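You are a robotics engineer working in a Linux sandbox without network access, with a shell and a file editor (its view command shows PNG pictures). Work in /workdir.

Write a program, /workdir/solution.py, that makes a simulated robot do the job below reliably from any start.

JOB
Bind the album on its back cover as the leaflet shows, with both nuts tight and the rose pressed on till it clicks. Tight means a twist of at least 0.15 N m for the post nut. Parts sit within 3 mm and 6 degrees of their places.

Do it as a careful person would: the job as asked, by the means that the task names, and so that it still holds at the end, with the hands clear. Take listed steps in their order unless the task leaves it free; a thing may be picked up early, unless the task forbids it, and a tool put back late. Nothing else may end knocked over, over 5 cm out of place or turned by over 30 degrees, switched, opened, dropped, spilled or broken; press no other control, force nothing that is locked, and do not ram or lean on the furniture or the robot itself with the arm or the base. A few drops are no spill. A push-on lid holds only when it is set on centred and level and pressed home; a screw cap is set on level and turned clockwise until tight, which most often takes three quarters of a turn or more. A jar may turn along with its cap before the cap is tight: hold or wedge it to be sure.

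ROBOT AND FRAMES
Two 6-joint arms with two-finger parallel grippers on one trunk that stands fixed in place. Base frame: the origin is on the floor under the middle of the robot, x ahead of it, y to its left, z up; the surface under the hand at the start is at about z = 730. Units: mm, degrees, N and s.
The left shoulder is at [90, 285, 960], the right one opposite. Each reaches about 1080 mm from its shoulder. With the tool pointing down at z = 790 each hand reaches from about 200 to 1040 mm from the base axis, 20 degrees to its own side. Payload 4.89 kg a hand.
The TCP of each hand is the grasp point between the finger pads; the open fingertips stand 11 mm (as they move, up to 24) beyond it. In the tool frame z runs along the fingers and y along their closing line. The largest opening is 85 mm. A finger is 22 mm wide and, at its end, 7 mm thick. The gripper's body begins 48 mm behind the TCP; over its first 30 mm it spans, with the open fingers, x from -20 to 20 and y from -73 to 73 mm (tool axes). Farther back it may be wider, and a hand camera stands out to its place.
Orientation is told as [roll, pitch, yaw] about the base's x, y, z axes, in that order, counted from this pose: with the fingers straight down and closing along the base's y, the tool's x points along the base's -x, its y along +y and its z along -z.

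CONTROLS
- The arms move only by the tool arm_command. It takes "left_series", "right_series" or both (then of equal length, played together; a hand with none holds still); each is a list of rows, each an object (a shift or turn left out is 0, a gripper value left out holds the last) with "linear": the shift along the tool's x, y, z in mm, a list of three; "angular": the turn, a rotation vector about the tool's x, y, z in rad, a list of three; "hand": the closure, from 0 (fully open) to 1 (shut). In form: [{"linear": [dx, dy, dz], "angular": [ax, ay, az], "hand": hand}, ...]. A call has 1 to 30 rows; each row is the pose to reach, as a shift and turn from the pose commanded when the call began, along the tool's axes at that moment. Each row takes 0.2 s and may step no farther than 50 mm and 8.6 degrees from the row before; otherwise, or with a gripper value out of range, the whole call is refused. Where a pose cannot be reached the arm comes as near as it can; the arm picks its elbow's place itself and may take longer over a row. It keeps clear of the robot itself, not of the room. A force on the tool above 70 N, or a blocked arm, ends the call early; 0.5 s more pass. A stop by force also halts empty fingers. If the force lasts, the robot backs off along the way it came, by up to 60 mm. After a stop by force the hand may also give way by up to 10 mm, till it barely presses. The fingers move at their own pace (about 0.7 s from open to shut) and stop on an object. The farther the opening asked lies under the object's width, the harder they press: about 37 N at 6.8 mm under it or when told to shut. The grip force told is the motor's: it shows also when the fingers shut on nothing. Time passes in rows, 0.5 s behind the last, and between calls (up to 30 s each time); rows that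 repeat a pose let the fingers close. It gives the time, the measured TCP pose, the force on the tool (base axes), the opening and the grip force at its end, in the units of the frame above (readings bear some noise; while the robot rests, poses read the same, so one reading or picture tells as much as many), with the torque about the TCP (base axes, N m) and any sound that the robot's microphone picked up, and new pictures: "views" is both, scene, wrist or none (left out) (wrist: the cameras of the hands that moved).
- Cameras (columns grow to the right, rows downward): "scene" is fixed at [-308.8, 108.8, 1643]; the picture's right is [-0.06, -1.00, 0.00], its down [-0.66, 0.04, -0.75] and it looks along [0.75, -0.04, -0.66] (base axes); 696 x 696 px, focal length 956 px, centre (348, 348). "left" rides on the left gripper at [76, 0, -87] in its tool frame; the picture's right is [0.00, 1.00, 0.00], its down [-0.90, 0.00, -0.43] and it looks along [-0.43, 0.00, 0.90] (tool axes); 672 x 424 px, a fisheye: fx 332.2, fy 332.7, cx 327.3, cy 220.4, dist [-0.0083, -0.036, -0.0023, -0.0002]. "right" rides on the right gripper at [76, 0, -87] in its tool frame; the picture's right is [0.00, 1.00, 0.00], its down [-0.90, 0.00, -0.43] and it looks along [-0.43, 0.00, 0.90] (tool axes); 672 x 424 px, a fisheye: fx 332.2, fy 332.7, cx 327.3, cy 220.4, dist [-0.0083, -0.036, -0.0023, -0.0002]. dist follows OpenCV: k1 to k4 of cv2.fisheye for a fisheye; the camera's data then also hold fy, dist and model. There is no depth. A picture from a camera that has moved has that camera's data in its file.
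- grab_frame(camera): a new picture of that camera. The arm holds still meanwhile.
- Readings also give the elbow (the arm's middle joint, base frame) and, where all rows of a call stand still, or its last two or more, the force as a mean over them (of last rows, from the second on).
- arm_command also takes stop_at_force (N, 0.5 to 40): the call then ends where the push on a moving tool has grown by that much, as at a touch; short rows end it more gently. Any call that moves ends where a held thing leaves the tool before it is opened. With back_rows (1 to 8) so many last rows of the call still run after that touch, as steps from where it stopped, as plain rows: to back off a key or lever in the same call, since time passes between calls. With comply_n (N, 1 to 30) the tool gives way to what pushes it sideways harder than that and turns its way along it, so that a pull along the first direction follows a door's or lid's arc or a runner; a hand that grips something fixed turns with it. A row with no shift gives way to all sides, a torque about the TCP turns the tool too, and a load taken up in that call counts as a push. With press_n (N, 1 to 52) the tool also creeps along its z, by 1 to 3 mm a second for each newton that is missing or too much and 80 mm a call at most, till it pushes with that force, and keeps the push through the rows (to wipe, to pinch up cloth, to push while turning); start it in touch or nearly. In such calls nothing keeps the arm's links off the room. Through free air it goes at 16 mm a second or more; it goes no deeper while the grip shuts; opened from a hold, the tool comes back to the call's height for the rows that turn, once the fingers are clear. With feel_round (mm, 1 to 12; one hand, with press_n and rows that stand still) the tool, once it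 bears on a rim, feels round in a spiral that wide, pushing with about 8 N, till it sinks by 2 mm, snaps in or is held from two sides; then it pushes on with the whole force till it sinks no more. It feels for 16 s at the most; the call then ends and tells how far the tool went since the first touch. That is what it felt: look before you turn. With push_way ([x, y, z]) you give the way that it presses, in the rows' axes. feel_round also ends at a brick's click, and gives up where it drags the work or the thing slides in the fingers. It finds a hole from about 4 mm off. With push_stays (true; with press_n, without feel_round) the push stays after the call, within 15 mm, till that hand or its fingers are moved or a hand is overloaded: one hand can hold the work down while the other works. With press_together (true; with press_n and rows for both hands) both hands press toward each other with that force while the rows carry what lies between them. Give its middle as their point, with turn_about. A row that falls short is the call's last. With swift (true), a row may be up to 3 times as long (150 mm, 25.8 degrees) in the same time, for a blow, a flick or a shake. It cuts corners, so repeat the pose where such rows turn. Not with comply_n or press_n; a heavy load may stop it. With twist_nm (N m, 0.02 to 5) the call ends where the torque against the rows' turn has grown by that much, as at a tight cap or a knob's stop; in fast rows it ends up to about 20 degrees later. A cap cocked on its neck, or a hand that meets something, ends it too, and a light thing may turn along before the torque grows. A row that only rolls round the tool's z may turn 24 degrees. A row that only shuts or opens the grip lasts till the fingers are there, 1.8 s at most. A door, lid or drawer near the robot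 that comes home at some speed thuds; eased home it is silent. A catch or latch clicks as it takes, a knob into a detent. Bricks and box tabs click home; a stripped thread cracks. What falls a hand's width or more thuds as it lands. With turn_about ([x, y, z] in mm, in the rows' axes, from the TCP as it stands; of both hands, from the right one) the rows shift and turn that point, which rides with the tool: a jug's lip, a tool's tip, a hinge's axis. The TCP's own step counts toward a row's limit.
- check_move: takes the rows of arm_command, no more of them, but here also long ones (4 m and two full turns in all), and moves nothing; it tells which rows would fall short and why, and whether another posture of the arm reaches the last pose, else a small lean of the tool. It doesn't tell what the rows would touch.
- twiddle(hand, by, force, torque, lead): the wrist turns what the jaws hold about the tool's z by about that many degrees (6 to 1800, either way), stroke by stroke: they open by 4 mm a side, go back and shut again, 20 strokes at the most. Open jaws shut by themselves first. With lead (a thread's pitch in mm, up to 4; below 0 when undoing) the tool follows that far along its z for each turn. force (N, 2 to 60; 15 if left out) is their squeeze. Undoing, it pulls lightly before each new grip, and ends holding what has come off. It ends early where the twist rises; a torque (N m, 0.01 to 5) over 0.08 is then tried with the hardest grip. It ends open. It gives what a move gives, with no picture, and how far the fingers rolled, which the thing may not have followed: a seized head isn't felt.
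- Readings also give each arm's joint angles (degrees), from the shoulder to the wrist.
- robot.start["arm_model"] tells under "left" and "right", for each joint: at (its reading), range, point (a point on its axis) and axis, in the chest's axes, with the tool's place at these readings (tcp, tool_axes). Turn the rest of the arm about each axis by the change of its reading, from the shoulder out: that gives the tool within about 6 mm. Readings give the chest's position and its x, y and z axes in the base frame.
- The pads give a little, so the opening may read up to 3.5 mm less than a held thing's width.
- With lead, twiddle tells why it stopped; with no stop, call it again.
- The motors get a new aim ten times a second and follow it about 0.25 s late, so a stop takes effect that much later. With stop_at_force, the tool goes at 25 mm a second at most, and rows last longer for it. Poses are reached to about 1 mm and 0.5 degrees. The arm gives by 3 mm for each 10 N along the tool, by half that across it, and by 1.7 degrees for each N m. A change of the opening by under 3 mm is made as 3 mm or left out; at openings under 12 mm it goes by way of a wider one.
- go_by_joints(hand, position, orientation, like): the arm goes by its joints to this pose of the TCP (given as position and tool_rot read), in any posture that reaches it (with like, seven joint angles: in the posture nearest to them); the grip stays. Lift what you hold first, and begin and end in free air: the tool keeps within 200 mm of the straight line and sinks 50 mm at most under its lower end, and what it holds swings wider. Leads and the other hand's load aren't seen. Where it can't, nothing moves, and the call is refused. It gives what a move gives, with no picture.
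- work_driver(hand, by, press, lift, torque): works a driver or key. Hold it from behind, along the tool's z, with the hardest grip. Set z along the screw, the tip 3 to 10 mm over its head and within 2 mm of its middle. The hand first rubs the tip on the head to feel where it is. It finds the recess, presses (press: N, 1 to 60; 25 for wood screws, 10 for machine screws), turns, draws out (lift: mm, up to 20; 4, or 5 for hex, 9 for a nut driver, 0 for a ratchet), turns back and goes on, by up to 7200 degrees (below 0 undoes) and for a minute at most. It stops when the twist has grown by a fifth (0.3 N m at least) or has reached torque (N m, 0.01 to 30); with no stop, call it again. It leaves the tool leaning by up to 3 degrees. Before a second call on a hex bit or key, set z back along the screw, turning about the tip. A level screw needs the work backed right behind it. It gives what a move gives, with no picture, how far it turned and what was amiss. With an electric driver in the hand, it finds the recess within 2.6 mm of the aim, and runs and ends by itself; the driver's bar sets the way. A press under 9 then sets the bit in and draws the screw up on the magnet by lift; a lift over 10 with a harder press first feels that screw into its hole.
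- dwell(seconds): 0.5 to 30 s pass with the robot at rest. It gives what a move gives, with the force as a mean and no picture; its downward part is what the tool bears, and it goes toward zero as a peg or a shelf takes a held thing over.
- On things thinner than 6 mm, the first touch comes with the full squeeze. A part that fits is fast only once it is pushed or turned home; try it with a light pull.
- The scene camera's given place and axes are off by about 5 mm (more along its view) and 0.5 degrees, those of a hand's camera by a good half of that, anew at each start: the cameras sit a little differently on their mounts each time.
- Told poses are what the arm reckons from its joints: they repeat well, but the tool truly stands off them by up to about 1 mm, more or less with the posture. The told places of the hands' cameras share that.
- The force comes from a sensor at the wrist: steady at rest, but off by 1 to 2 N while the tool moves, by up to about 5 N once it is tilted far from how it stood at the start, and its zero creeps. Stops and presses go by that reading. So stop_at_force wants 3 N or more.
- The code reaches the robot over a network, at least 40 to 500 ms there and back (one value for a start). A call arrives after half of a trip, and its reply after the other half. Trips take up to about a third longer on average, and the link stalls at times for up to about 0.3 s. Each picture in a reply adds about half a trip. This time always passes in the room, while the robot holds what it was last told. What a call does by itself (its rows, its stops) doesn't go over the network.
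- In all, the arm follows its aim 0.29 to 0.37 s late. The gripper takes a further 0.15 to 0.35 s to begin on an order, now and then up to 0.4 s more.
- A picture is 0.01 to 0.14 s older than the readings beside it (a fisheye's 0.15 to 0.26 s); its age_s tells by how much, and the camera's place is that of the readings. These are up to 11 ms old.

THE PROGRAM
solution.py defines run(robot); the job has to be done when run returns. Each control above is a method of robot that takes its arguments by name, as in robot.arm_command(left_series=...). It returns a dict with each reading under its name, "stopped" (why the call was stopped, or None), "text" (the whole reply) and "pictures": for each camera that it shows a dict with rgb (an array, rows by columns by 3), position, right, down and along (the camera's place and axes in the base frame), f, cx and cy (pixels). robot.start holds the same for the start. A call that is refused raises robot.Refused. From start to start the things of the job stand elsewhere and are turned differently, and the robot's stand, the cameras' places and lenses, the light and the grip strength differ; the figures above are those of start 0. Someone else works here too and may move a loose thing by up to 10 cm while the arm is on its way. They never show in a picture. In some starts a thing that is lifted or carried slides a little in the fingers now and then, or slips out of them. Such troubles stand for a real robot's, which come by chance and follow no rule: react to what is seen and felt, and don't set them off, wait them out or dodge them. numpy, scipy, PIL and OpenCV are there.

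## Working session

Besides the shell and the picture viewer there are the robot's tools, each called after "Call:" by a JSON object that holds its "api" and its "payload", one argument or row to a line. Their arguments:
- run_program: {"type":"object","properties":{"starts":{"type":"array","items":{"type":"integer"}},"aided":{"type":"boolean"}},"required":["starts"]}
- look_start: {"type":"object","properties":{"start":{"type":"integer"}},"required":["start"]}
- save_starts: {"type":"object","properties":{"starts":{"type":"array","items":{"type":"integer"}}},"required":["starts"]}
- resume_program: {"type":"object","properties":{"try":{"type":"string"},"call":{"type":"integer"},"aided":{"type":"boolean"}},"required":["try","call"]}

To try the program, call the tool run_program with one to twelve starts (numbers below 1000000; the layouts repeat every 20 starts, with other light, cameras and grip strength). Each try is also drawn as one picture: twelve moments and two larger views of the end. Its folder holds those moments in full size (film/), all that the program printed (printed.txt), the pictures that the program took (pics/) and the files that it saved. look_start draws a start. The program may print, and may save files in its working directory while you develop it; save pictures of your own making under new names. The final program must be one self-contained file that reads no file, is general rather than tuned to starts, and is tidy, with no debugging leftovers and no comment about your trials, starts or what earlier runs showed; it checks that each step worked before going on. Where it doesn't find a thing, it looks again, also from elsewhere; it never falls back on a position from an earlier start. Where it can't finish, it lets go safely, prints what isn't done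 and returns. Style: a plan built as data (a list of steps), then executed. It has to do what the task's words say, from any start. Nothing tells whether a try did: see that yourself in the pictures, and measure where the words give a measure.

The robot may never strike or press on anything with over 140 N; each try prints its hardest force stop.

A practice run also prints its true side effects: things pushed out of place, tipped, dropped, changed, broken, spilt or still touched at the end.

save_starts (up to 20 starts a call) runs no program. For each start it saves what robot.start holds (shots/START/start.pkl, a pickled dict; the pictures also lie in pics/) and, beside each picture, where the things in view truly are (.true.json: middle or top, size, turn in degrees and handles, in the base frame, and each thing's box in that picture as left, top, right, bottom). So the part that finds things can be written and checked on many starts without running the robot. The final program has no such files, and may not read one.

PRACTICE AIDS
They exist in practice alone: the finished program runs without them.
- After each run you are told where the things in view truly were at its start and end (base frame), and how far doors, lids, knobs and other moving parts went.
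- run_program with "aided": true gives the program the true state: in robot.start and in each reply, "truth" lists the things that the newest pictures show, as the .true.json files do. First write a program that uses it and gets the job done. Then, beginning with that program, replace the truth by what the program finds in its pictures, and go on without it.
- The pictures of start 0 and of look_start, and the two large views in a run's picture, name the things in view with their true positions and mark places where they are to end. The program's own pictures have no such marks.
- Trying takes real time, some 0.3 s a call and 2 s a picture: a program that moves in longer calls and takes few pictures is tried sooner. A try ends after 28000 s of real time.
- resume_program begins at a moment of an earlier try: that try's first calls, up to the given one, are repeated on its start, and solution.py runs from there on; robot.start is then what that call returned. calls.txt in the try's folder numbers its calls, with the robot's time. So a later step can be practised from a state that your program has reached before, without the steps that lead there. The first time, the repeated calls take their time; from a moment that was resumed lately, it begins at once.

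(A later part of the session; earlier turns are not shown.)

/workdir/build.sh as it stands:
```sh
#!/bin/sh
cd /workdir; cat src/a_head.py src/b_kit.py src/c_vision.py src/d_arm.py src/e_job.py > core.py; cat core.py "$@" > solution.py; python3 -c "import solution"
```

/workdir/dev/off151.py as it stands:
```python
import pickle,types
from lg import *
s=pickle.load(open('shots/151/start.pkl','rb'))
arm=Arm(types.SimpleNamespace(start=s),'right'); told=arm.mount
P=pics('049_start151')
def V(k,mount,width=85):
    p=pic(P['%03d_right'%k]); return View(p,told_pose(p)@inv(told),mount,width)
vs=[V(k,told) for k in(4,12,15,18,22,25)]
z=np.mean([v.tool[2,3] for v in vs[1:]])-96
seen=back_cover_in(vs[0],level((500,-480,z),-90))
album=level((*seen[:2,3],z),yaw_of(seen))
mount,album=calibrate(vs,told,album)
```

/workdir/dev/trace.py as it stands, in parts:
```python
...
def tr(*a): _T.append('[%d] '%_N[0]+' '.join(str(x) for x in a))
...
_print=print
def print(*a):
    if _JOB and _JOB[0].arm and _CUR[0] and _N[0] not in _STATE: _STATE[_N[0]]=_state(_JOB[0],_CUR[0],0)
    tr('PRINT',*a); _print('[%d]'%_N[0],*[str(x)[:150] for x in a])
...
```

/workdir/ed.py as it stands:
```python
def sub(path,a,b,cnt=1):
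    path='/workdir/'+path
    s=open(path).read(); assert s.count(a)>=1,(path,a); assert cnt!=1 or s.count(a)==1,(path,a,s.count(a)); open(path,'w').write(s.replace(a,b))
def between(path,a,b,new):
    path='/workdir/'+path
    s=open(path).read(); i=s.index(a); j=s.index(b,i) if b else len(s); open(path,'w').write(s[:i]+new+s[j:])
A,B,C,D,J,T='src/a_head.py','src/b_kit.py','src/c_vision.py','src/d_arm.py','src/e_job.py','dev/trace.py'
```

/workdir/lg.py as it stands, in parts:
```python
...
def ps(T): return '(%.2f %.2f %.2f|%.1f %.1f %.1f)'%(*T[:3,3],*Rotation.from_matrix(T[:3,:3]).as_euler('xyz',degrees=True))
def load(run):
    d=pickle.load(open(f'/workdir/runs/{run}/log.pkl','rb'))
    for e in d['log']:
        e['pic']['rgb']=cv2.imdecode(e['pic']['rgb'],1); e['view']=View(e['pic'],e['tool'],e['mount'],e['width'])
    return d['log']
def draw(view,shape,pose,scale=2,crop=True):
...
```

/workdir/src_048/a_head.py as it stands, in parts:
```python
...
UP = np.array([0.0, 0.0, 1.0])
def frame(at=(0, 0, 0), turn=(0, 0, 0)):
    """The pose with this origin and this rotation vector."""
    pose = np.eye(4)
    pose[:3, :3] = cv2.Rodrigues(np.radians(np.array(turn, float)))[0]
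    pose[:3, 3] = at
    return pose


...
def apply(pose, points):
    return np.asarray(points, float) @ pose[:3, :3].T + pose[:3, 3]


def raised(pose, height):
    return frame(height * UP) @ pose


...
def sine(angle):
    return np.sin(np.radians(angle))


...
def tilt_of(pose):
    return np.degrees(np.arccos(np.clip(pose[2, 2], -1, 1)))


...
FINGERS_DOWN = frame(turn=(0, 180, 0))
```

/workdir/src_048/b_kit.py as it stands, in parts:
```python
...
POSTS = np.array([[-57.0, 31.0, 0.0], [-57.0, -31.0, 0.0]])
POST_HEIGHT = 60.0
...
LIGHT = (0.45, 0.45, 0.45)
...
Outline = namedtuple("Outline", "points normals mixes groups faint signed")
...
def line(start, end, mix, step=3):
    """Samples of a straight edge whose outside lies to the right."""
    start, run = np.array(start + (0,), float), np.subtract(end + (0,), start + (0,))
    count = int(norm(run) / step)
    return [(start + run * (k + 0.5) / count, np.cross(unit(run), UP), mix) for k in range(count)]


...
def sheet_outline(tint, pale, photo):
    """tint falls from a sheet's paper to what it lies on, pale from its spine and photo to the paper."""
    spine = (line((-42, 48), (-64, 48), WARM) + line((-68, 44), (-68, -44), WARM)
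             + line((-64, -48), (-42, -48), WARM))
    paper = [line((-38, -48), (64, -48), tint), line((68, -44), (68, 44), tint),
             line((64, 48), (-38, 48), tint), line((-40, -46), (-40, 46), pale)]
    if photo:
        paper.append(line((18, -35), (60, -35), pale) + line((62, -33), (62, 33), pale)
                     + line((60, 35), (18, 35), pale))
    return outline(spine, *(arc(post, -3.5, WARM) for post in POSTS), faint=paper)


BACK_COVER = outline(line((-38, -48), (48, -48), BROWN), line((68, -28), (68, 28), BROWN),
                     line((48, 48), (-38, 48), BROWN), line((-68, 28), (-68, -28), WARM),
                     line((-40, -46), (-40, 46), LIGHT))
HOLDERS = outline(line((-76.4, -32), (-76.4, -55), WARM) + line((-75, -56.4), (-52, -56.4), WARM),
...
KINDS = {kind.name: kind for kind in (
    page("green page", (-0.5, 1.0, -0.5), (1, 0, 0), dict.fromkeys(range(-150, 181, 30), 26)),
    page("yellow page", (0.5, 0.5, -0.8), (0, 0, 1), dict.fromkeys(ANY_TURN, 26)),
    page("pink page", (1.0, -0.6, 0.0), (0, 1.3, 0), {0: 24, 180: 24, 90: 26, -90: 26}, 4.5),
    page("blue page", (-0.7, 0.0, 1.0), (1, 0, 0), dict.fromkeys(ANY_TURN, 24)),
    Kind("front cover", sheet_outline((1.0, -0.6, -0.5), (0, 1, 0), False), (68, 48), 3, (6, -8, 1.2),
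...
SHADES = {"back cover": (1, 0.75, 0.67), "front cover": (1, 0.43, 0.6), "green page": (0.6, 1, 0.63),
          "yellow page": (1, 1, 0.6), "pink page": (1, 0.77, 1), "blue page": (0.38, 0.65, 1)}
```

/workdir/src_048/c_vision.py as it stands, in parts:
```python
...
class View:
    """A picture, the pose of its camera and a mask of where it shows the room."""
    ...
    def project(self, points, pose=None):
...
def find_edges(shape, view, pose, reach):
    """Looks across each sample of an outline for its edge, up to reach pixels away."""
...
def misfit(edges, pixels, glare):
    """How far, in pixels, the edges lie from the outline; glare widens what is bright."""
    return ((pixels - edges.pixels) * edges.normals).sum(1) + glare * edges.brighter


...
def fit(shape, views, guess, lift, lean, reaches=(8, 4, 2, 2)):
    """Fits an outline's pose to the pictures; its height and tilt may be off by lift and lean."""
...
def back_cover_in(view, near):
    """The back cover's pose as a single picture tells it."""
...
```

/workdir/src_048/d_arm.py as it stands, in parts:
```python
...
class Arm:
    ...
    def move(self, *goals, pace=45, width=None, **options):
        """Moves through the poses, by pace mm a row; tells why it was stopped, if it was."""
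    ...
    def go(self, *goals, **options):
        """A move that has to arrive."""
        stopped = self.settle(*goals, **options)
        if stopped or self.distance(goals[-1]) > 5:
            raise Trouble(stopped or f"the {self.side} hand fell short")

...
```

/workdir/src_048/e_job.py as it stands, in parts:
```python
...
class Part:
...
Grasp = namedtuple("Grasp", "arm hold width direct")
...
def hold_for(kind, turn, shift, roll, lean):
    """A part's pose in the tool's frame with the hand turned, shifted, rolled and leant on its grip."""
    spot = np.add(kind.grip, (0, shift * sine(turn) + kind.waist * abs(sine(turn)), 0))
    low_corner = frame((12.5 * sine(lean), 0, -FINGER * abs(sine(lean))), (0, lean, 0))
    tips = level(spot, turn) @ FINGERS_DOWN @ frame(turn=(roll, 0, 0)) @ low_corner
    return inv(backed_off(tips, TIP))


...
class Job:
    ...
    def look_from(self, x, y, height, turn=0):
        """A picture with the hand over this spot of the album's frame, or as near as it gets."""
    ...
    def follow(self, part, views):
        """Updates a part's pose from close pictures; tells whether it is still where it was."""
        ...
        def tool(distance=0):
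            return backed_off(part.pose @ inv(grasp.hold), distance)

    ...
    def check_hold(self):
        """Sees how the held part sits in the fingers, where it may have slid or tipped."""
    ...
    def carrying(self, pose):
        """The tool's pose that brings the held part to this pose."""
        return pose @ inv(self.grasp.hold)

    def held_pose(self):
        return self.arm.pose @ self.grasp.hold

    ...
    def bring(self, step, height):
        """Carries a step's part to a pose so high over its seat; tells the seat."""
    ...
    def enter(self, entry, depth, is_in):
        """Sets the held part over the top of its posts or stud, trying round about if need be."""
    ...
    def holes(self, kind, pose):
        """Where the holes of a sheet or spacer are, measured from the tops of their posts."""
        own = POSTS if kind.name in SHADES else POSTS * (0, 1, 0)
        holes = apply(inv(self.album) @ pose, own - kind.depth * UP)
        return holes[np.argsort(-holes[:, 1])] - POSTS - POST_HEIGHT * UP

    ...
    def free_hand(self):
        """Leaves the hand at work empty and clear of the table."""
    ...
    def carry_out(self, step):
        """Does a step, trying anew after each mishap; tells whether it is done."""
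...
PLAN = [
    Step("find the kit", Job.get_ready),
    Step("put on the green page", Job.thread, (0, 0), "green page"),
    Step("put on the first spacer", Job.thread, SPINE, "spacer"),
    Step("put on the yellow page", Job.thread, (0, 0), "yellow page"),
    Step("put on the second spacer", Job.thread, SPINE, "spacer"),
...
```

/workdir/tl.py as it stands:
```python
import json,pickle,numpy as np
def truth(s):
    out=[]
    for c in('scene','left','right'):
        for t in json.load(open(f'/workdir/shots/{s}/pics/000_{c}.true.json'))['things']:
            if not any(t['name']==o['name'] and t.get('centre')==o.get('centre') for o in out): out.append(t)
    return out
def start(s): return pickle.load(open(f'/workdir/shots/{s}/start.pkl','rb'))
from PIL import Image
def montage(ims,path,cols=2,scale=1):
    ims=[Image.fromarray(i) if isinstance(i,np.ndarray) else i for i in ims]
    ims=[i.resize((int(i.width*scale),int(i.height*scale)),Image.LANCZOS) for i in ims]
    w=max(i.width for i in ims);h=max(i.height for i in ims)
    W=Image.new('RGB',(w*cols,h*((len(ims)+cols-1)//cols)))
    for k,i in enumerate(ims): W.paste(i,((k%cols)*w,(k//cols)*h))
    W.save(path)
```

```bash
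cd /workdir && cat > /tmp/a.py <<'E'
exec(open('dev/off151.py').read())
class FA:
    def look(s): return s.v
    def reading(s,n): return s.w
    @property
    def pose(s): return s.v.tool
def chain(ks,name,w,show=()):
    j=Job.__new__(Job); a=j.arm=FA(); a.w=w; kind=KINDS[name]; j.held=Part(kind,None)
    v=V(ks[0],mount,w+10); part=Part(kind,v.tool@frame((0,0,25))@hold_for(kind,0,0,0,0)); j.album=album; j.loose=[part]
    j.follow(part,[v]); print('follow',ps(part.pose))
    j.grasp=Grasp(a,hold_for(kind,0,0,0,0),w+1.5,True)
    for k in ks[1:]:
        a.v=V(k,mount,w); j.check_hold(); p=inv(album)@j.held_pose()
        print(k,'%.2f'%fit(kind.outline,[a.v],j.held_pose(),0.01,0.01,(2,)).support,ps(FINGERS_DOWN@j.grasp.hold),(apply(p,POSTS-2*UP)-POSTS-60*UP).ravel())
        if k in show: ims.append(draw(a.v,kind.outline,j.held_pose(),2))
ims=[]
chain((112,116,119,126,128,131,135),'yellow page',25,(116,119))
chain((211,216,219,226,228,231,234,237,241,244),'pink page',23,(216,219,226,228))
chain((263,268,271,276,279,282,285,288),'pink page',23)
montage(ims,'v/a.png',3)
E
./py /tmp/a.py
```

```text
follow (390.28 -814.39 738.36|0.0 0.0 8.9)
116 0.45 (-1.34 1.19 -25.02|0.6 0.2 0.3) [ 371.57 -202.83   12.21  432.83 -131.25   11.84]
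119 0.45 (-1.33 1.30 -24.98|0.3 0.2 0.3) [0.63 0.04 6.33 0.65 0.04 6.76]
126 0.79 (-1.88 1.24 -24.93|0.4 0.0 0.3) [-0.23 -0.19 -8.   -0.17 -0.19 -8.23]
128 0.51 (-0.61 1.71 -24.59|-0.3 3.1 0.1) [  1.06   0.48 -18.94   1.03   0.48 -18.42]
131 0.81 (-2.02 0.97 -24.90|0.6 10.7 0.2) [ -0.86  -1.79 -11.31  -0.92  -1.78 -12.05]
135 0.89 (-3.26 1.35 -27.47|1.0 29.6 1.1) [  0.61  -1.21 -14.28   1.5   -1.2  -14.79]
follow (577.15 -698.05 739.01|0.1 -0.2 94.1)
216 0.62 (-1.54 1.51 -25.06|0.3 -0.1 0.0) [335.94  17.11  12.37 331.59 140.96  12.29]
219 0.58 (-4.92 1.74 -25.03|-0.3 -1.6 1.2) [-3.92 -1.94  5.96 -1.86 -1.91  6.4 ]
226 0.55 (-4.92 1.70 -24.97|-0.3 -1.5 1.2) [-0.22 -1.36 -7.41  0.71 -1.35 -7.56]
228 0.52 (-4.06 2.75 -23.05|-0.0 4.3 1.0) [  0.67  -0.07 -18.35   1.5   -0.06 -18.88]
231 0.65 (-6.27 1.68 -24.68|-0.1 20.0 0.4) [  0.68  -1.81 -12.96   0.59  -1.81 -12.97]
234 0.72 (-6.69 1.42 -25.08|0.2 24.6 -1.2) [ -2.25  -3.42 -12.99  -1.88  -3.36 -15.6 ]
237 0.58 (-6.68 1.62 -25.08|-0.4 24.9 -1.5) [ -4.12  -3.17 -12.89  -3.8   -3.17 -13.02]
241 0.62 (-6.72 1.66 -25.12|-0.8 26.3 -1.5) [-5.2  -6.07 -9.72 -4.1  -6.06 -9.54]
244 0.71 (-6.71 1.62 -25.28|-0.3 25.5 -0.9) [-7.85 -7.19 -8.49 -6.35 -7.17 -8.56]
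follow (570.98 -701.71 738.95|-0.3 -0.0 94.5)
268 0.58 (-2.20 1.61 -25.03|0.2 0.1 0.0) [340.9   10.93  12.03 336.13 134.74  12.18]
271 0.72 (-2.18 1.91 -24.95|-0.5 0.2 0.1) [-9.26 -4.28  5.88 -4.4  -4.08  6.69]
276 0.45 (-2.13 1.76 -24.95|-0.1 0.3 0.2) [-9.05 -4.57 -6.94 -4.12 -4.37 -7.83]
279 0.48 (-2.24 1.59 -24.82|0.6 1.2 0.3) [ -9.14  -4.33 -32.45  -4.16  -4.11 -33.77]
282 0.45 (-2.27 1.65 -24.69|0.8 2.6 0.3) [ -9.14  -4.63 -32.17  -4.39  -4.44 -32.79]
285 0.45 (-2.44 1.60 -24.70|1.0 4.2 0.6) [ -9.79  -4.62 -32.2   -4.51  -4.39 -32.61]
288 0.45 (-2.53 1.81 -24.62|0.6 5.3 0.7) [ -9.36  -3.4  -32.6   -4.51  -3.21 -32.6 ]
```

View /workdir/v/a.png

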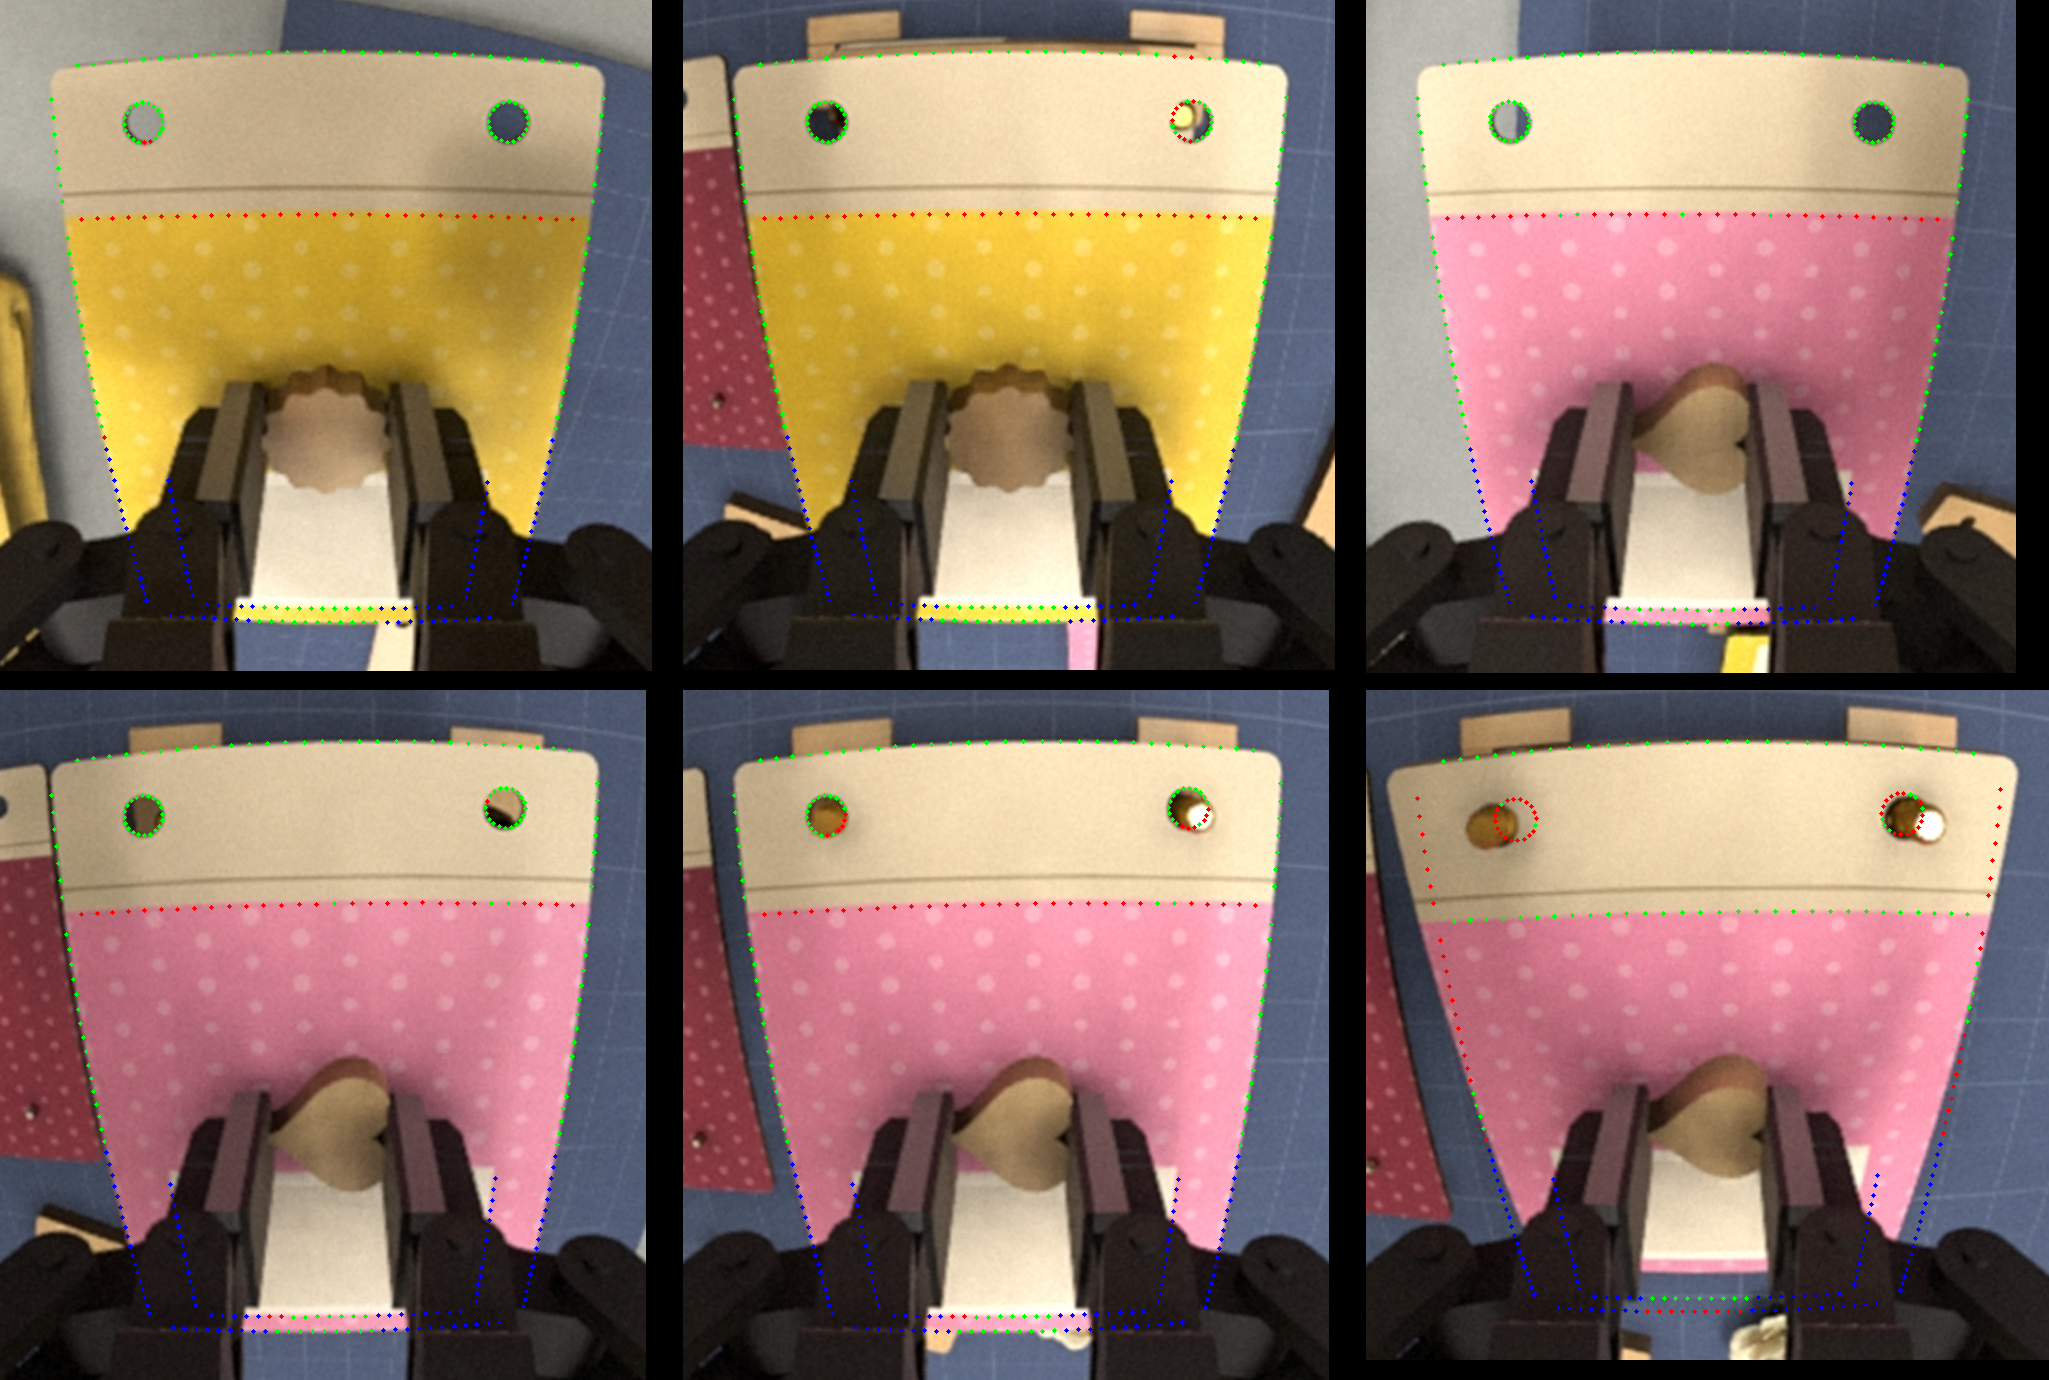

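```bash
cd /workdir && ls -la runs/*/log.pkl | awk '{print $5,$9}' | sed 's/runs.//; s/.log.pkl//' | awk '$1>5e6{printf "%s ",$2}'; echo; cat > /tmp/a.py <<'E'
import glob,os,collections
from lg import *
from multiprocessing import Pool
runs=[f.split('/')[1] for f in sorted(glob.glob('runs/*/log.pkl')) if os.path.getsize(f)>5e6 and int(f[5:8])>=22][-24:]
def one(run):
    L=load(run); out=[]
    for e,nx in zip(L,L[1:]):
        if e['held'] in SHADES and nx['held']==e['held'] and tilt_of(FINGERS_DOWN@nx['hold'])<2:
            k=KINDS[e['held']]; o=k.outline; v=e['view']
            keep=o.groups!=6
            o2=Outline(*(c[keep] for c in o[:5]),True)
            f=fit(o2,[v],v.tool@nx['hold'],3,10,(3,2,2))
            if f.support<0.75 or tilt_of(FINGERS_DOWN@inv(v.tool)@f.pose)>2: continue
            ed=find_edges(o,v,f.pose,3); r=misfit(ed,v.project(apply(f.pose,o.points)),0)
            out.append((e['held'],[np.median(r[m]) if (m:=(o.groups==g)&(ed.weights>0.1)).sum()>4 else np.nan for g in range(8)]))
    return run,out
if __name__=='__main__':
    D=collections.defaultdict(list)
    for run,out in Pool(6).map(one,runs):
        for n,r in out: D[n].append(r)
    for n,r in D.items(): r=np.array(r); print(n,len(r),np.nanmean(r,0),np.nanstd(r,0))
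E
nproc; ./py /tmp/a.py 2>&1 | grep -v Warn
```

```text
002_start0 003_start0 003_start1 003_start4 005_start20 005_start22 005_start23 005_start24 005_start25 005_start32 005_start35 005_start39 006_start0 008_start0 009_start0 011_start0 012_start0 013_start41 013_start43 013_start45 013_start47 013_start49 015_start52 015_start53 015_start54 015_start57 015_start58 015_start59 017_start57 019_start57 020_start65 021_start65 022_start64 022_start66 022_start72 024_start10 024_start11 024_start14 024_start2 024_start3 024_start7 024_start8 028_start102 030_start2 032_start4 035_start15 036_start4 038_start4 040_start9 043_start1 045_start131 
2
  for n,r in D.items(): r=np.array(r); print(n,len(r),np.nanmean(r,0),np.nanstd(r,0))
  var = nanvar(a, axis=axis, dtype=dtype, out=out, ddof=ddof,
green page 125 [ 0.14  0.27  0.34 -0.08 -0.16  0.07  1.8   0.45] [0.13 0.29 0.32 0.22 0.1  0.13 0.45 0.18]
yellow page 20 [ 0.04  0.3   0.35 -0.03 -0.33 -0.01  1.65  0.53] [0.09 0.17 0.22 0.07 0.17 0.08 0.25 0.15]
pink page 17 [ 0.04  0.34  0.39 -0.03 -0.18  0.02  1.84  0.82] [0.1  0.15 0.28 0.09 0.12 0.09 0.23 0.3 ]
blue page 14 [ 0.11  0.44  0.44 -0.03 -0.16  0.07  1.82  0.66] [0.12 0.17 0.29 0.15 0.1  0.09 0.31 0.15]
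front cover 15 [-0.02  0.3   0.37 -0.01  0.01  0.04  1.51   nan] [0.12 0.22 0.24 0.03 0.05 0.17 0.11  nan]
```

```bash
cd /workdir && cat > /tmp/a.py <<'E'
import glob,os,collections
from lg import *
runs='022_start64 022_start66 022_start72 024_start10 024_start11 024_start14 024_start2 024_start3 024_start7 024_start8 028_start102 030_start2 032_start4 045_start131'.split()
o=BACK_COVER; keep=o.groups!=4; o2=Outline(*(c[keep] for c in o[:5]),True)
R=[]
for run in runs:
    L=load(run); side=L[0]['side']; later=[e for e in L[6:] if e['side']==side and not np.allclose(e['mount'],L[0]['mount'])]
    if not later: continue
    mount=later[0]['mount']; row=[]
    for e in L[:6]:
        v=View(e['pic'],e['tool'],mount,85); f=fit(o2,[v],back_cover_in(v,e['album']),2,0.3,(3,2,2))
        ed=find_edges(o,v,f.pose,3); px=v.project(apply(f.pose,o.points)); r=misfit(ed,px,0)
        sc=((v.project(apply(f.pose,o.points+o.normals))-px)*ed.normals).sum(1)
        m=(o.groups==4)&(ed.weights>0.1); row.append(np.median((r/sc)[m]) if m.sum()>4 else np.nan)
    R.append(row)
print(np.nanmean(R,0),np.nanstd(R,0))
E
./py /tmp/a.py 2>&1 | grep -v Warn
```

```text
[0.46 0.49 0.48 0.42 0.42 0.54] [0.12 0.07 0.12 0.07 0.1  0.15]
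```

```bash
cd /workdir && cat > /tmp/e.py <<'E'
from ed import *
sub(B,"line((-40, -46), (-40, 46), pale)","line((-40.5, -46), (-40.5, 46), pale)")
sub(B,"line((-40, -46), (-40, 46), LIGHT)","line((-40.5, -46), (-40.5, 46), LIGHT)")
E
./py /tmp/e.py; ./build.sh; cat > dev/chain151.py <<'E'
exec(open('dev/off151.py').read())
print(ps(mount),ps(album))
class FA:
    def look(s): return s.v
    def reading(s,n): return s.w
    @property
    def pose(s): return s.v.tool
def chain(ks,name,w,show=()):
    j=Job.__new__(Job); a=j.arm=FA(); a.w=w; kind=KINDS[name]; j.held=Part(kind,None)
    j.grasp=Grasp(a,hold_for(kind,0,0,0,0),w+1.5,True)
    for k in ks[1:]:
        a.v=V(k,mount,w); j.check_hold(); p=inv(album)@j.held_pose()
        print(k,'%.2f'%fit(kind.outline,[a.v],j.held_pose(),0.01,0.01,(2,)).support,ps(FINGERS_DOWN@j.grasp.hold),(apply(p,POSTS-2*UP)-POSTS-60*UP).ravel())
chain((112,116,119,126,128,131,135),'yellow page',25,(116,119))
chain((211,216,219,226,228,231,234),'pink page',23,(216,219,226,228))
E
./py dev/chain151.py
```

```text
(74.75 2.25 -85.41|-25.5 0.3 89.7) (500.65 -478.04 740.09|0.0 0.0 -89.9)
116 1.00 (-1.56 1.23 -24.82|0.5 0.1 0.3) [ 371.39 -203.07   12.25  432.64 -131.46   11.99]
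119 0.95 (-1.57 1.28 -24.77|0.3 0.1 0.3) [0.17 0.01 6.45 0.21 0.01 6.86]
126 0.89 (-1.63 1.27 -24.69|0.3 0.1 0.3) [-0.21 -0.18 -7.67 -0.14 -0.18 -7.84]
128 0.89 (-2.20 1.15 -24.53|0.5 9.7 0.4) [ -0.36  -0.3  -11.9   -0.21  -0.3  -12.27]
131 0.90 (-2.18 1.08 -24.67|0.3 10.7 0.2) [ -1.29  -1.75 -11.25  -1.25  -1.75 -11.73]
135 0.89 (-3.39 1.29 -27.26|1.1 29.5 1.1) [  0.2   -1.32 -14.15   1.1   -1.31 -14.75]
216 1.00 (-1.72 1.47 -24.85|0.4 -0.1 0.0) [335.9   17.16  12.58 331.54 141.    12.43]
219 1.00 (-5.11 1.66 -24.82|-0.2 -1.7 1.2) [-4.3  -2.    6.2  -2.27 -1.97  6.46]
226 0.94 (-5.12 1.56 -24.77|0.0 -1.6 1.1) [-0.61 -1.47 -7.09  0.28 -1.47 -7.61]
228 0.76 (-5.49 1.58 -23.29|0.2 10.8 1.1) [ -0.18  -1.35 -12.04   0.67  -1.34 -12.82]
231 0.87 (-6.31 1.63 -24.30|0.0 19.5 0.4) [  0.3   -1.89 -12.98   0.21  -1.89 -13.1 ]
234 0.80 (-6.76 1.56 -24.76|-0.1 24.3 -1.2) [ -2.7   -3.31 -13.13  -2.22  -3.26 -15.43]
```

```bash
cd /workdir && cat > dev/shoulder.py <<'E'
def experiment(robot):
    job=Job(robot); job.carry_out(PLAN[0]); rng=np.random.default_rng(1); R={}
    for step,count in ((PLAN[1],30),(PLAN[2],24),(PLAN[5],30)):
        kind=KINDS[step.part]; i=0; fails=0
        while i<count and fails<5:
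            try:
                job.free_hand()
                seat=job.bring(step,POST_HEIGHT-job.stack+7); arm=job.arm
                entry=raised(seat,POST_HEIGHT-job.stack)
                while i<count and tilt_of(FINGERS_DOWN@job.grasp.hold)<9:
                    if i%3==0: way=rng.uniform(0,360); r=rng.uniform(0.3,1.1)
                    aim=frame((r*sine(way),r*sine(way+90),0))@entry
                    radius=(0,1.0,1.6)[i%3]
                    job.enter(aim,8,job.is_threaded)
                    t0=tilt_of(FINGERS_DOWN@job.grasp.hold)
                    if radius:
                        path=[job.carrying(frame((radius*sine(60*k),radius*sine(60*k+90),-10.5-k/3))@aim) for k in range(19)]
                    else: path=[]
                    st=arm.move(*path,job.carrying(raised(aim,-18)),pace=4,stop_at_force=7)
                    job.check_hold(); h=job.holes(kind,job.held_pose())
                    ok=h[:,2].max()<-15.5
                    R.setdefault((kind.name,radius),[]).append(int(ok))
                    tr('TRIAL',kind.name,radius,'r %.1f way %.0f'%(r,way),ok,bool(st),h[:,2],'tilt %.1f'%(tilt_of(FINGERS_DOWN@job.grasp.hold)-t0),arm.reading('wrist_force'))
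                    i+=1
                    arm.go(job.carrying(raised(entry,h[:,2].max()+3)),job.carrying(raised(entry,7)),pace=5)
            except Trouble as e:
                fails+=1; print('T',e)
    job.free_hand()
    for k,v in R.items(): _print(k,sum(v),len(v))
    _print('album',ps(inv(job.album)@back_cover_in(job.look_from(0,0,110),job.album)))
E
./build.sh dev/trace.py dev/shoulder.py
```

```text
(no output)
```

Call:
{"api": "run_program", "payload": {
  "starts": [151,149],
  "aided": true
}}

```text
start 151: the program ran to its end; ended at 1652 s after 999 calls; force stops 0; side effects: none; picture: runs/051_start151/film.png
truly, at the start (base frame, mm): green album page middle [580.0, -207.0, 742.0], turned -81.0 degrees; spine spacer middle [550.0, -330.0, 740.0], turned -86.0 degrees; yellow album page middle [389.0, -816.0, 742.0], turned 9.0 degrees; spine spacer middle [624.0, -560.0, 740.0], turned 174.0 degrees; pink album page middle [575.0, -700.0, 742.0], turned 94.0 degrees; spine spacer middle [340.0, -324.0, 740.0], turned 107.0 degrees; blue album page middle [435.0, -205.0, 742.0], turned -93.0 degrees; spine spacer middle [431.0, -596.0, 740.0], turned 71.0 degrees; front cover middle [370.0, -480.0, 742.0], turned -89.0 degrees; post nut middle [322.0, -174.0, 742.0], turned -124.0 degrees; post nut middle [338.0, -235.0, 742.0], turned -156.0 degrees; cover rose middle [524.0, -595.0, 745.0], turned 141.0 degrees; album project board middle [470.0, -480.0, 735.0], turned -90.0 degrees; back cover middle [500.0, -480.0, 767.0], turned -90.0 degrees
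truly, at the end (base frame, mm): green album page middle [564.0, -209.0, 742.0], turned -80.0 degrees; spine spacer middle [550.0, -330.0, 740.0], turned -86.0 degrees; yellow album page middle [389.0, -816.0, 742.0], turned 9.0 degrees; spine spacer middle [595.0, -556.0, 740.0], turned 174.0 degrees; pink album page middle [520.0, -700.0, 742.0], turned -89.0 degrees; spine spacer middle [340.0, -324.0, 740.0], turned 107.0 degrees; blue album page middle [435.0, -205.0, 742.0], turned -93.0 degrees; spine spacer middle [431.0, -596.0, 740.0], turned 71.0 degrees; front cover middle [370.0, -480.0, 742.0], turned -89.0 degrees; post nut middle [322.0, -174.0, 742.0], turned -124.0 degrees; post nut middle [338.0, -235.0, 742.0], turned -156.0 degrees; cover rose middle [524.0, -595.0, 745.0], turned 141.0 degrees; back cover middle [500.0, -479.0, 767.0], turned -90.0 degrees; album project board middle [470.0, -480.0, 735.0], turned -90.0 degrees; album leaflet middle [806.0, -502.0, 863.0], turned -80.0 degrees
[38] T stopped in row 5 (right hand): the held thing left the tool; the commanded pose is now the measured one
[968] T the pink page has left the hand
('green page', 0) 8 10
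('green page', 1.0) 10 10
('green page', 1.6) 10 10
('spacer', 0) 5 8
('spacer', 1.0) 3 8
('spacer', 1.6) 3 8
('pink page', 0) 7 10
('pink page', 1.0) 10 10
('pink page', 1.6) 10 10
album (-0.86 -0.52 0.29|-0.4 0.7 0.0)

start 149: the program crashed; ended at 1073 s after 640 calls; force stops 0; side effects: al pink is still touched; picture: runs/051_start149/film.png
truly, at the start (base frame, mm): green album page middle [606.0, 292.0, 742.0], turned 148.0 degrees; spine spacer middle [693.0, 156.0, 740.0], turned -41.0 degrees; yellow album page middle [901.0, -262.0, 742.0], turned -48.0 degrees; spine spacer middle [896.0, 80.0, 739.0], turned 27.0 degrees; pink album page middle [995.0, -101.0, 742.0], turned -46.0 degrees; spine spacer middle [535.0, 2.0, 740.0], turned 99.0 degrees; blue album page middle [523.0, 163.0, 742.0], turned -48.0 degrees; spine spacer middle [788.0, -134.0, 740.0], turned -79.0 degrees; front cover middle [672.0, -78.0, 742.0], turned -44.0 degrees; post nut middle [400.0, 143.0, 742.0], turned -17.0 degrees; post nut middle [472.0, 51.0, 742.0], turned -127.0 degrees; cover rose middle [761.0, -233.0, 745.0], turned 90.0 degrees; album project board middle [742.0, -7.0, 735.0], turned -45.0 degrees; album leaflet middle [956.0, 315.0, 863.0], turned -41.0 degrees; back cover middle [764.0, 14.0, 767.0], turned -45.0 degrees
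truly, at the end (base frame, mm): green album page middle [630.0, 219.0, 742.0], turned -45.0 degrees; spine spacer middle [693.0, 156.0, 740.0], turned -41.0 degrees; yellow album page middle [901.0, -262.0, 742.0], turned -48.0 degrees; spine spacer middle [897.0, 81.0, 739.0], turned 27.0 degrees; pink album page middle [951.0, -67.0, 818.0], turned -47.0 degrees; spine spacer middle [535.0, 2.0, 740.0], turned 99.0 degrees; blue album page middle [523.0, 163.0, 742.0], turned -48.0 degrees; spine spacer middle [790.0, -130.0, 740.0], turned -59.0 degrees; front cover middle [672.0, -78.0, 742.0], turned -44.0 degrees; post nut middle [400.0, 143.0, 742.0], turned -17.0 degrees; post nut middle [473.0, 51.0, 742.0], turned -127.0 degrees; cover rose middle [761.0, -233.0, 745.0], turned 90.0 degrees; back cover middle [764.0, 14.0, 767.0], turned -45.0 degrees; album project board middle [743.0, -7.0, 735.0], turned -45.0 degrees; folded yellow t-shirt middle [1142.0, -343.0, 740.0], turned -46.0 degrees; folded yellow t-shirt middle [1138.0, -353.0, 761.0], turned -44.0 degrees
[252] T the green page has left the hand
[640] T there is no room to set the pink page down
[640] T there is no room to set the pink page down
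[640] T there is no room to set the pink page down
[640] T there is no room to set the pink page down
[640] T there is no room to set the pink page down
Traceback (most recent call last):
  File "solution.py", line 1649, in run
    try: globals().get('experiment',_run)(_Spy(robot))
         ~~~~~~~~~~~~~~~~~~~~~~~~~~~~~~~~^^^^^^^^^^^^^
  File "solution.py", line 1680, in experiment
    job.free_hand()
    ~~~~~~~~~~~~~^^
  File "solution.py", line 1514, in free_hand
    self.set_down()
    ~~~~~~~~~~~~~^^
  File "solution.py", line 1169, in set_down
    raise Trouble(f"there is no room to set the {kind.name} down")
<run_path>.Trouble: there is no room to set the pink page down
```

```bash
cd /workdir; ./tr 051_start149 150 | grep TRIAL | awk '{k=$3" "($3=="spacer"?$4:$5); n[k]++; if($0~/[0-9] True (True|False) \[/)o[k]++} END{for(k in n)print k,o[k]+0,n[k]}' | sort; ./tr 051_start151 150 | grep TRIAL | grep -v "green" | cut -c7- | sed 's/TRIAL //' | head -44; ./tr 051_start149 150 | tail -16 | head -9
```

```text
green 0 9 10
green 1.0 10 10
green 1.6 10 10
spacer 0 1 8
spacer 1.0 2 8
spacer 1.6 3 8
spacer 0 r 0.5 way 270 True False [-16.55 -15.58] tilt 0.7 [-0.4 -0.5  1.6]
spacer 1.0 r 0.5 way 270 False False [-15.9  -14.49] tilt 1.1 [-0.2 -0.8  1.1]
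spacer 1.6 r 0.5 way 270 False False [-16.68 -15.28] tilt 1.4 [-0.6 -0.5  0.8]
spacer 0 r 1.1 way 175 True False [-17.17 -16.56] tilt 0.7 [0.  0.2 1.4]
spacer 1.0 r 1.1 way 175 True False [-16.87 -15.78] tilt 0.6 [0.2 0.7 1.5]
spacer 1.6 r 1.1 way 175 True False [-18.   -16.99] tilt 0.7 [ 0.5 -0.8  0.2]
spacer 0 r 0.9 way 346 False True [-11.79 -10.98] tilt 0.4 [-0.1 -0.7  1.2]
spacer 1.0 r 0.9 way 346 False False [-16.39 -13.8 ] tilt 2.0 [ 0.4 -1.   0.6]
spacer 1.6 r 0.9 way 346 False False [-16.33 -14.63] tilt 1.6 [0.1 0.1 0.9]
spacer 0 r 0.5 way 195 True False [-16.64 -15.66] tilt 0.6 [ 0.2 -0.7  0.8]
spacer 1.0 r 0.5 way 195 False False [-16.9  -15.33] tilt 1.0 [ 0.4 -0.1  0.3]
spacer 1.6 r 0.5 way 195 True False [-17.03 -15.77] tilt 1.1 [ 0.4 -0.4  1. ]
spacer 0 r 1.1 way 58 False True [-11.72 -10.64] tilt 1.2 [ 0.4 -0.8  0.6]
spacer 1.0 r 1.1 way 58 False True [-10.78  -9.79] tilt 0.4 [-0.9 -0.6  0.7]
spacer 1.6 r 1.1 way 58 False False [-14.   -10.06] tilt 3.1 [ 0.2 -0.1  1. ]
spacer 0 r 0.4 way 186 False True [-12.65 -12.66] tilt -0.2 [-0.3 -1.   1. ]
spacer 1.0 r 0.4 way 186 True False [-16.75 -15.91] tilt 0.5 [-0.2 -0.7  0.7]
spacer 1.6 r 0.4 way 186 False False [-16.78 -15.16] tilt 1.1 [ 0.7 -0.3  0.4]
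spacer 0 r 0.9 way 224 True False [-17.44 -17.38] tilt 0.2 [0.9 0.6 1.2]
spacer 1.0 r 0.9 way 224 False False [-15.96 -12.71] tilt 3.0 [-0.4 -0.2  1.1]
spacer 1.6 r 0.9 way 224 False False [-16.99 -14.95] tilt 1.4 [ 0.2 -0.7  1.2]
spacer 0 r 1.0 way 221 True False [-17.57 -16.25] tilt 0.7 [ 0.  -0.4  1.4]
spacer 1.0 r 1.0 way 221 True False [-17.49 -17.19] tilt -0.5 [ 0.4 -0.6  0.7]
spacer 1.6 r 1.0 way 221 True False [-16.74 -15.9 ] tilt 0.8 [-0.2 -0.6  1.1]
pink page 0 r 0.7 way 14 True False [-17.73 -17.45] tilt -0.0 [-0.5 -0.5  1.1]
pink page 1.0 r 0.7 way 14 True False [-18.41 -18.29] tilt 0.1 [0.2 0.  0.7]
pink page 1.6 r 0.7 way 14 True False [-18.2 -18.7] tilt 0.0 [ 0.2 -0.6  0.7]
pink page 0 r 0.3 way 165 True False [-17.82 -18.1 ] tilt 0.0 [ 0.2 -0.4  1. ]
pink page 1.0 r 0.3 way 165 True False [-18.54 -18.6 ] tilt 0.1 [ 0.  -0.7  0.9]
pink page 1.6 r 0.3 way 165 True False [-17.45 -17.44] tilt 0.4 [ 0.3 -0.8  0.1]
pink page 0 r 1.0 way 231 True False [-17.88 -17.35] tilt 0.1 [-0.2  0.4  1.1]
pink page 1.0 r 1.0 way 231 True False [-17.42 -17.98] tilt -0.1 [ 1.1 -0.5  1.2]
pink page 1.6 r 1.0 way 231 True False [-18.9  -19.29] tilt 0.0 [ 0.1 -0.6  1. ]
pink page 0 r 0.5 way 213 True False [-17.81 -17.98] tilt 0.1 [-0.2 -0.6  1.4]
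pink page 1.0 r 0.5 way 213 True False [-18.69 -18.8 ] tilt 0.1 [-0.4 -0.2  1.1]
pink page 1.6 r 0.5 way 213 True False [-17.2  -17.28] tilt 1.4 [-0.6 -0.5  0.5]
pink page 0 r 0.7 way 302 True False [-17.62 -17.7 ] tilt 0.1 [ 0.  -0.2  0.7]
pink page 1.0 r 0.7 way 302 True False [-17.32 -17.57] tilt 0.1 [ 0.1 -1.1  0.8]
pink page 1.6 r 0.7 way 302 True False [-18.03 -17.92] tilt 0.1 [ 0.4 -0.8  0.9]
pink page 0 r 0.9 way 184 False False [-14.02 -13.15] tilt 2.0 [ 0.  -0.8  3.8]
pink page 1.0 r 0.9 way 184 True False [-18.27 -17.86] tilt 0.1 [-0.6 -0.4  0.8]
pink page 1.6 r 0.9 way 184 True False [-17.83 -18.  ] tilt 0.1 [ 0.  -0.8  1.5]
pink page 0 r 1.0 way 53 False False [-11.74 -11.71] tilt 4.1 [-0.4 -1.8  6. ]
pink page 1.0 r 1.0 way 53 True False [-18.16 -18.5 ] tilt 0.1 [0.2 0.  1.5]
[617]   >  {saf: 5} [788.6, -130.2, 762.0] [-0.4, 0.7, 2.0] [-0.07, -0.07, -0.01] 20.0 [' touch']
[620] CHOOSE pink page right relay (11.06 -2.00 -25.29|-24.0 0.0 90.0)
[623]   follow True (994.40 -100.30 737.63|0.0 0.0 -45.8) s1.00
[626]   follow False (994.40 -100.30 737.63|0.0 0.0 -45.8) s0.58
[630] LOOKFOR pink page (244.33 82.56 -1.67|0.0 0.0 -0.8) -> (189.66 76.19 -2.22|-0.0 -0.2 -1.9) 
[631] CHOOSE pink page right relay (8.80 -2.00 -25.88|-16.0 0.0 90.0)
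[633]   follow True (950.59 -65.78 737.64|0.0 0.0 -46.8) s0.98
[636]   follow True (950.55 -65.84 737.69|0.0 0.0 -46.8) s1.00
[639]   lifted (952.90 -66.90 840.90|179.6 -15.8 43.1) 25.3
```

```bash
cd /workdir && ./tr 051_start149 150 | grep "TRIAL spacer" | cut -c20- | sed 's/tilt.*//' | paste - - -; cat > /tmp/a.py <<'E'
from lg import *
L=[e for e in load('051_start149') if 622<=e['n']<=630]
montage([e['pic']['rgb'] for e in L],'v/a.png',2,0.7); print([e['n'] for e in L])
E
./py /tmp/a.py
```

```text
0 r 0.5 way 270 True False [-17.1  -15.63] 	1.0 r 0.5 way 270 False False [-16.66 -15.27] 	1.6 r 0.5 way 270 True False [-17.81 -18.73] 
0 r 1.1 way 175 False True [-11.81 -10.75] 	1.0 r 1.1 way 175 True False [-18.01 -18.65] 	1.6 r 1.1 way 175 False False [-16.21 -13.41] 
0 r 0.9 way 346 False True [-10.67  -9.08] 	1.0 r 0.9 way 346 False False [-15.19 -12.87] 	1.6 r 0.9 way 346 False False [-16.8  -14.76] 
0 r 0.5 way 195 False False [-15.95 -13.21] 	1.0 r 0.5 way 195 False False [-15.27 -11.73] 	1.6 r 0.5 way 195 False False [-16.72 -15.45] 
0 r 1.1 way 58 False False [-15.66 -11.15] 	1.0 r 1.1 way 58 False True [-11.63 -10.72] 	1.6 r 1.1 way 58 True False [-17.6  -16.48] 
0 r 0.4 way 186 False False [-16.02 -13.6 ] 	1.0 r 0.4 way 186 False False [-16.37 -13.58] 	1.6 r 0.4 way 186 True False [-16.77 -15.63] 
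0 r 0.9 way 224 False False [-16.57 -15.46] 	1.0 r 0.9 way 224 True False [-18.76 -19.67] 	1.6 r 0.9 way 224 False False [-15.66 -13.86] 
0 r 1.0 way 221 False True [-11.71 -10.83] 	1.0 r 1.0 way 221 False False [-16.65 -13.97] 	1.6 r 1.0 way 221 False False [-16.59 -15.28] 
[623, 626, 628, 630]
```

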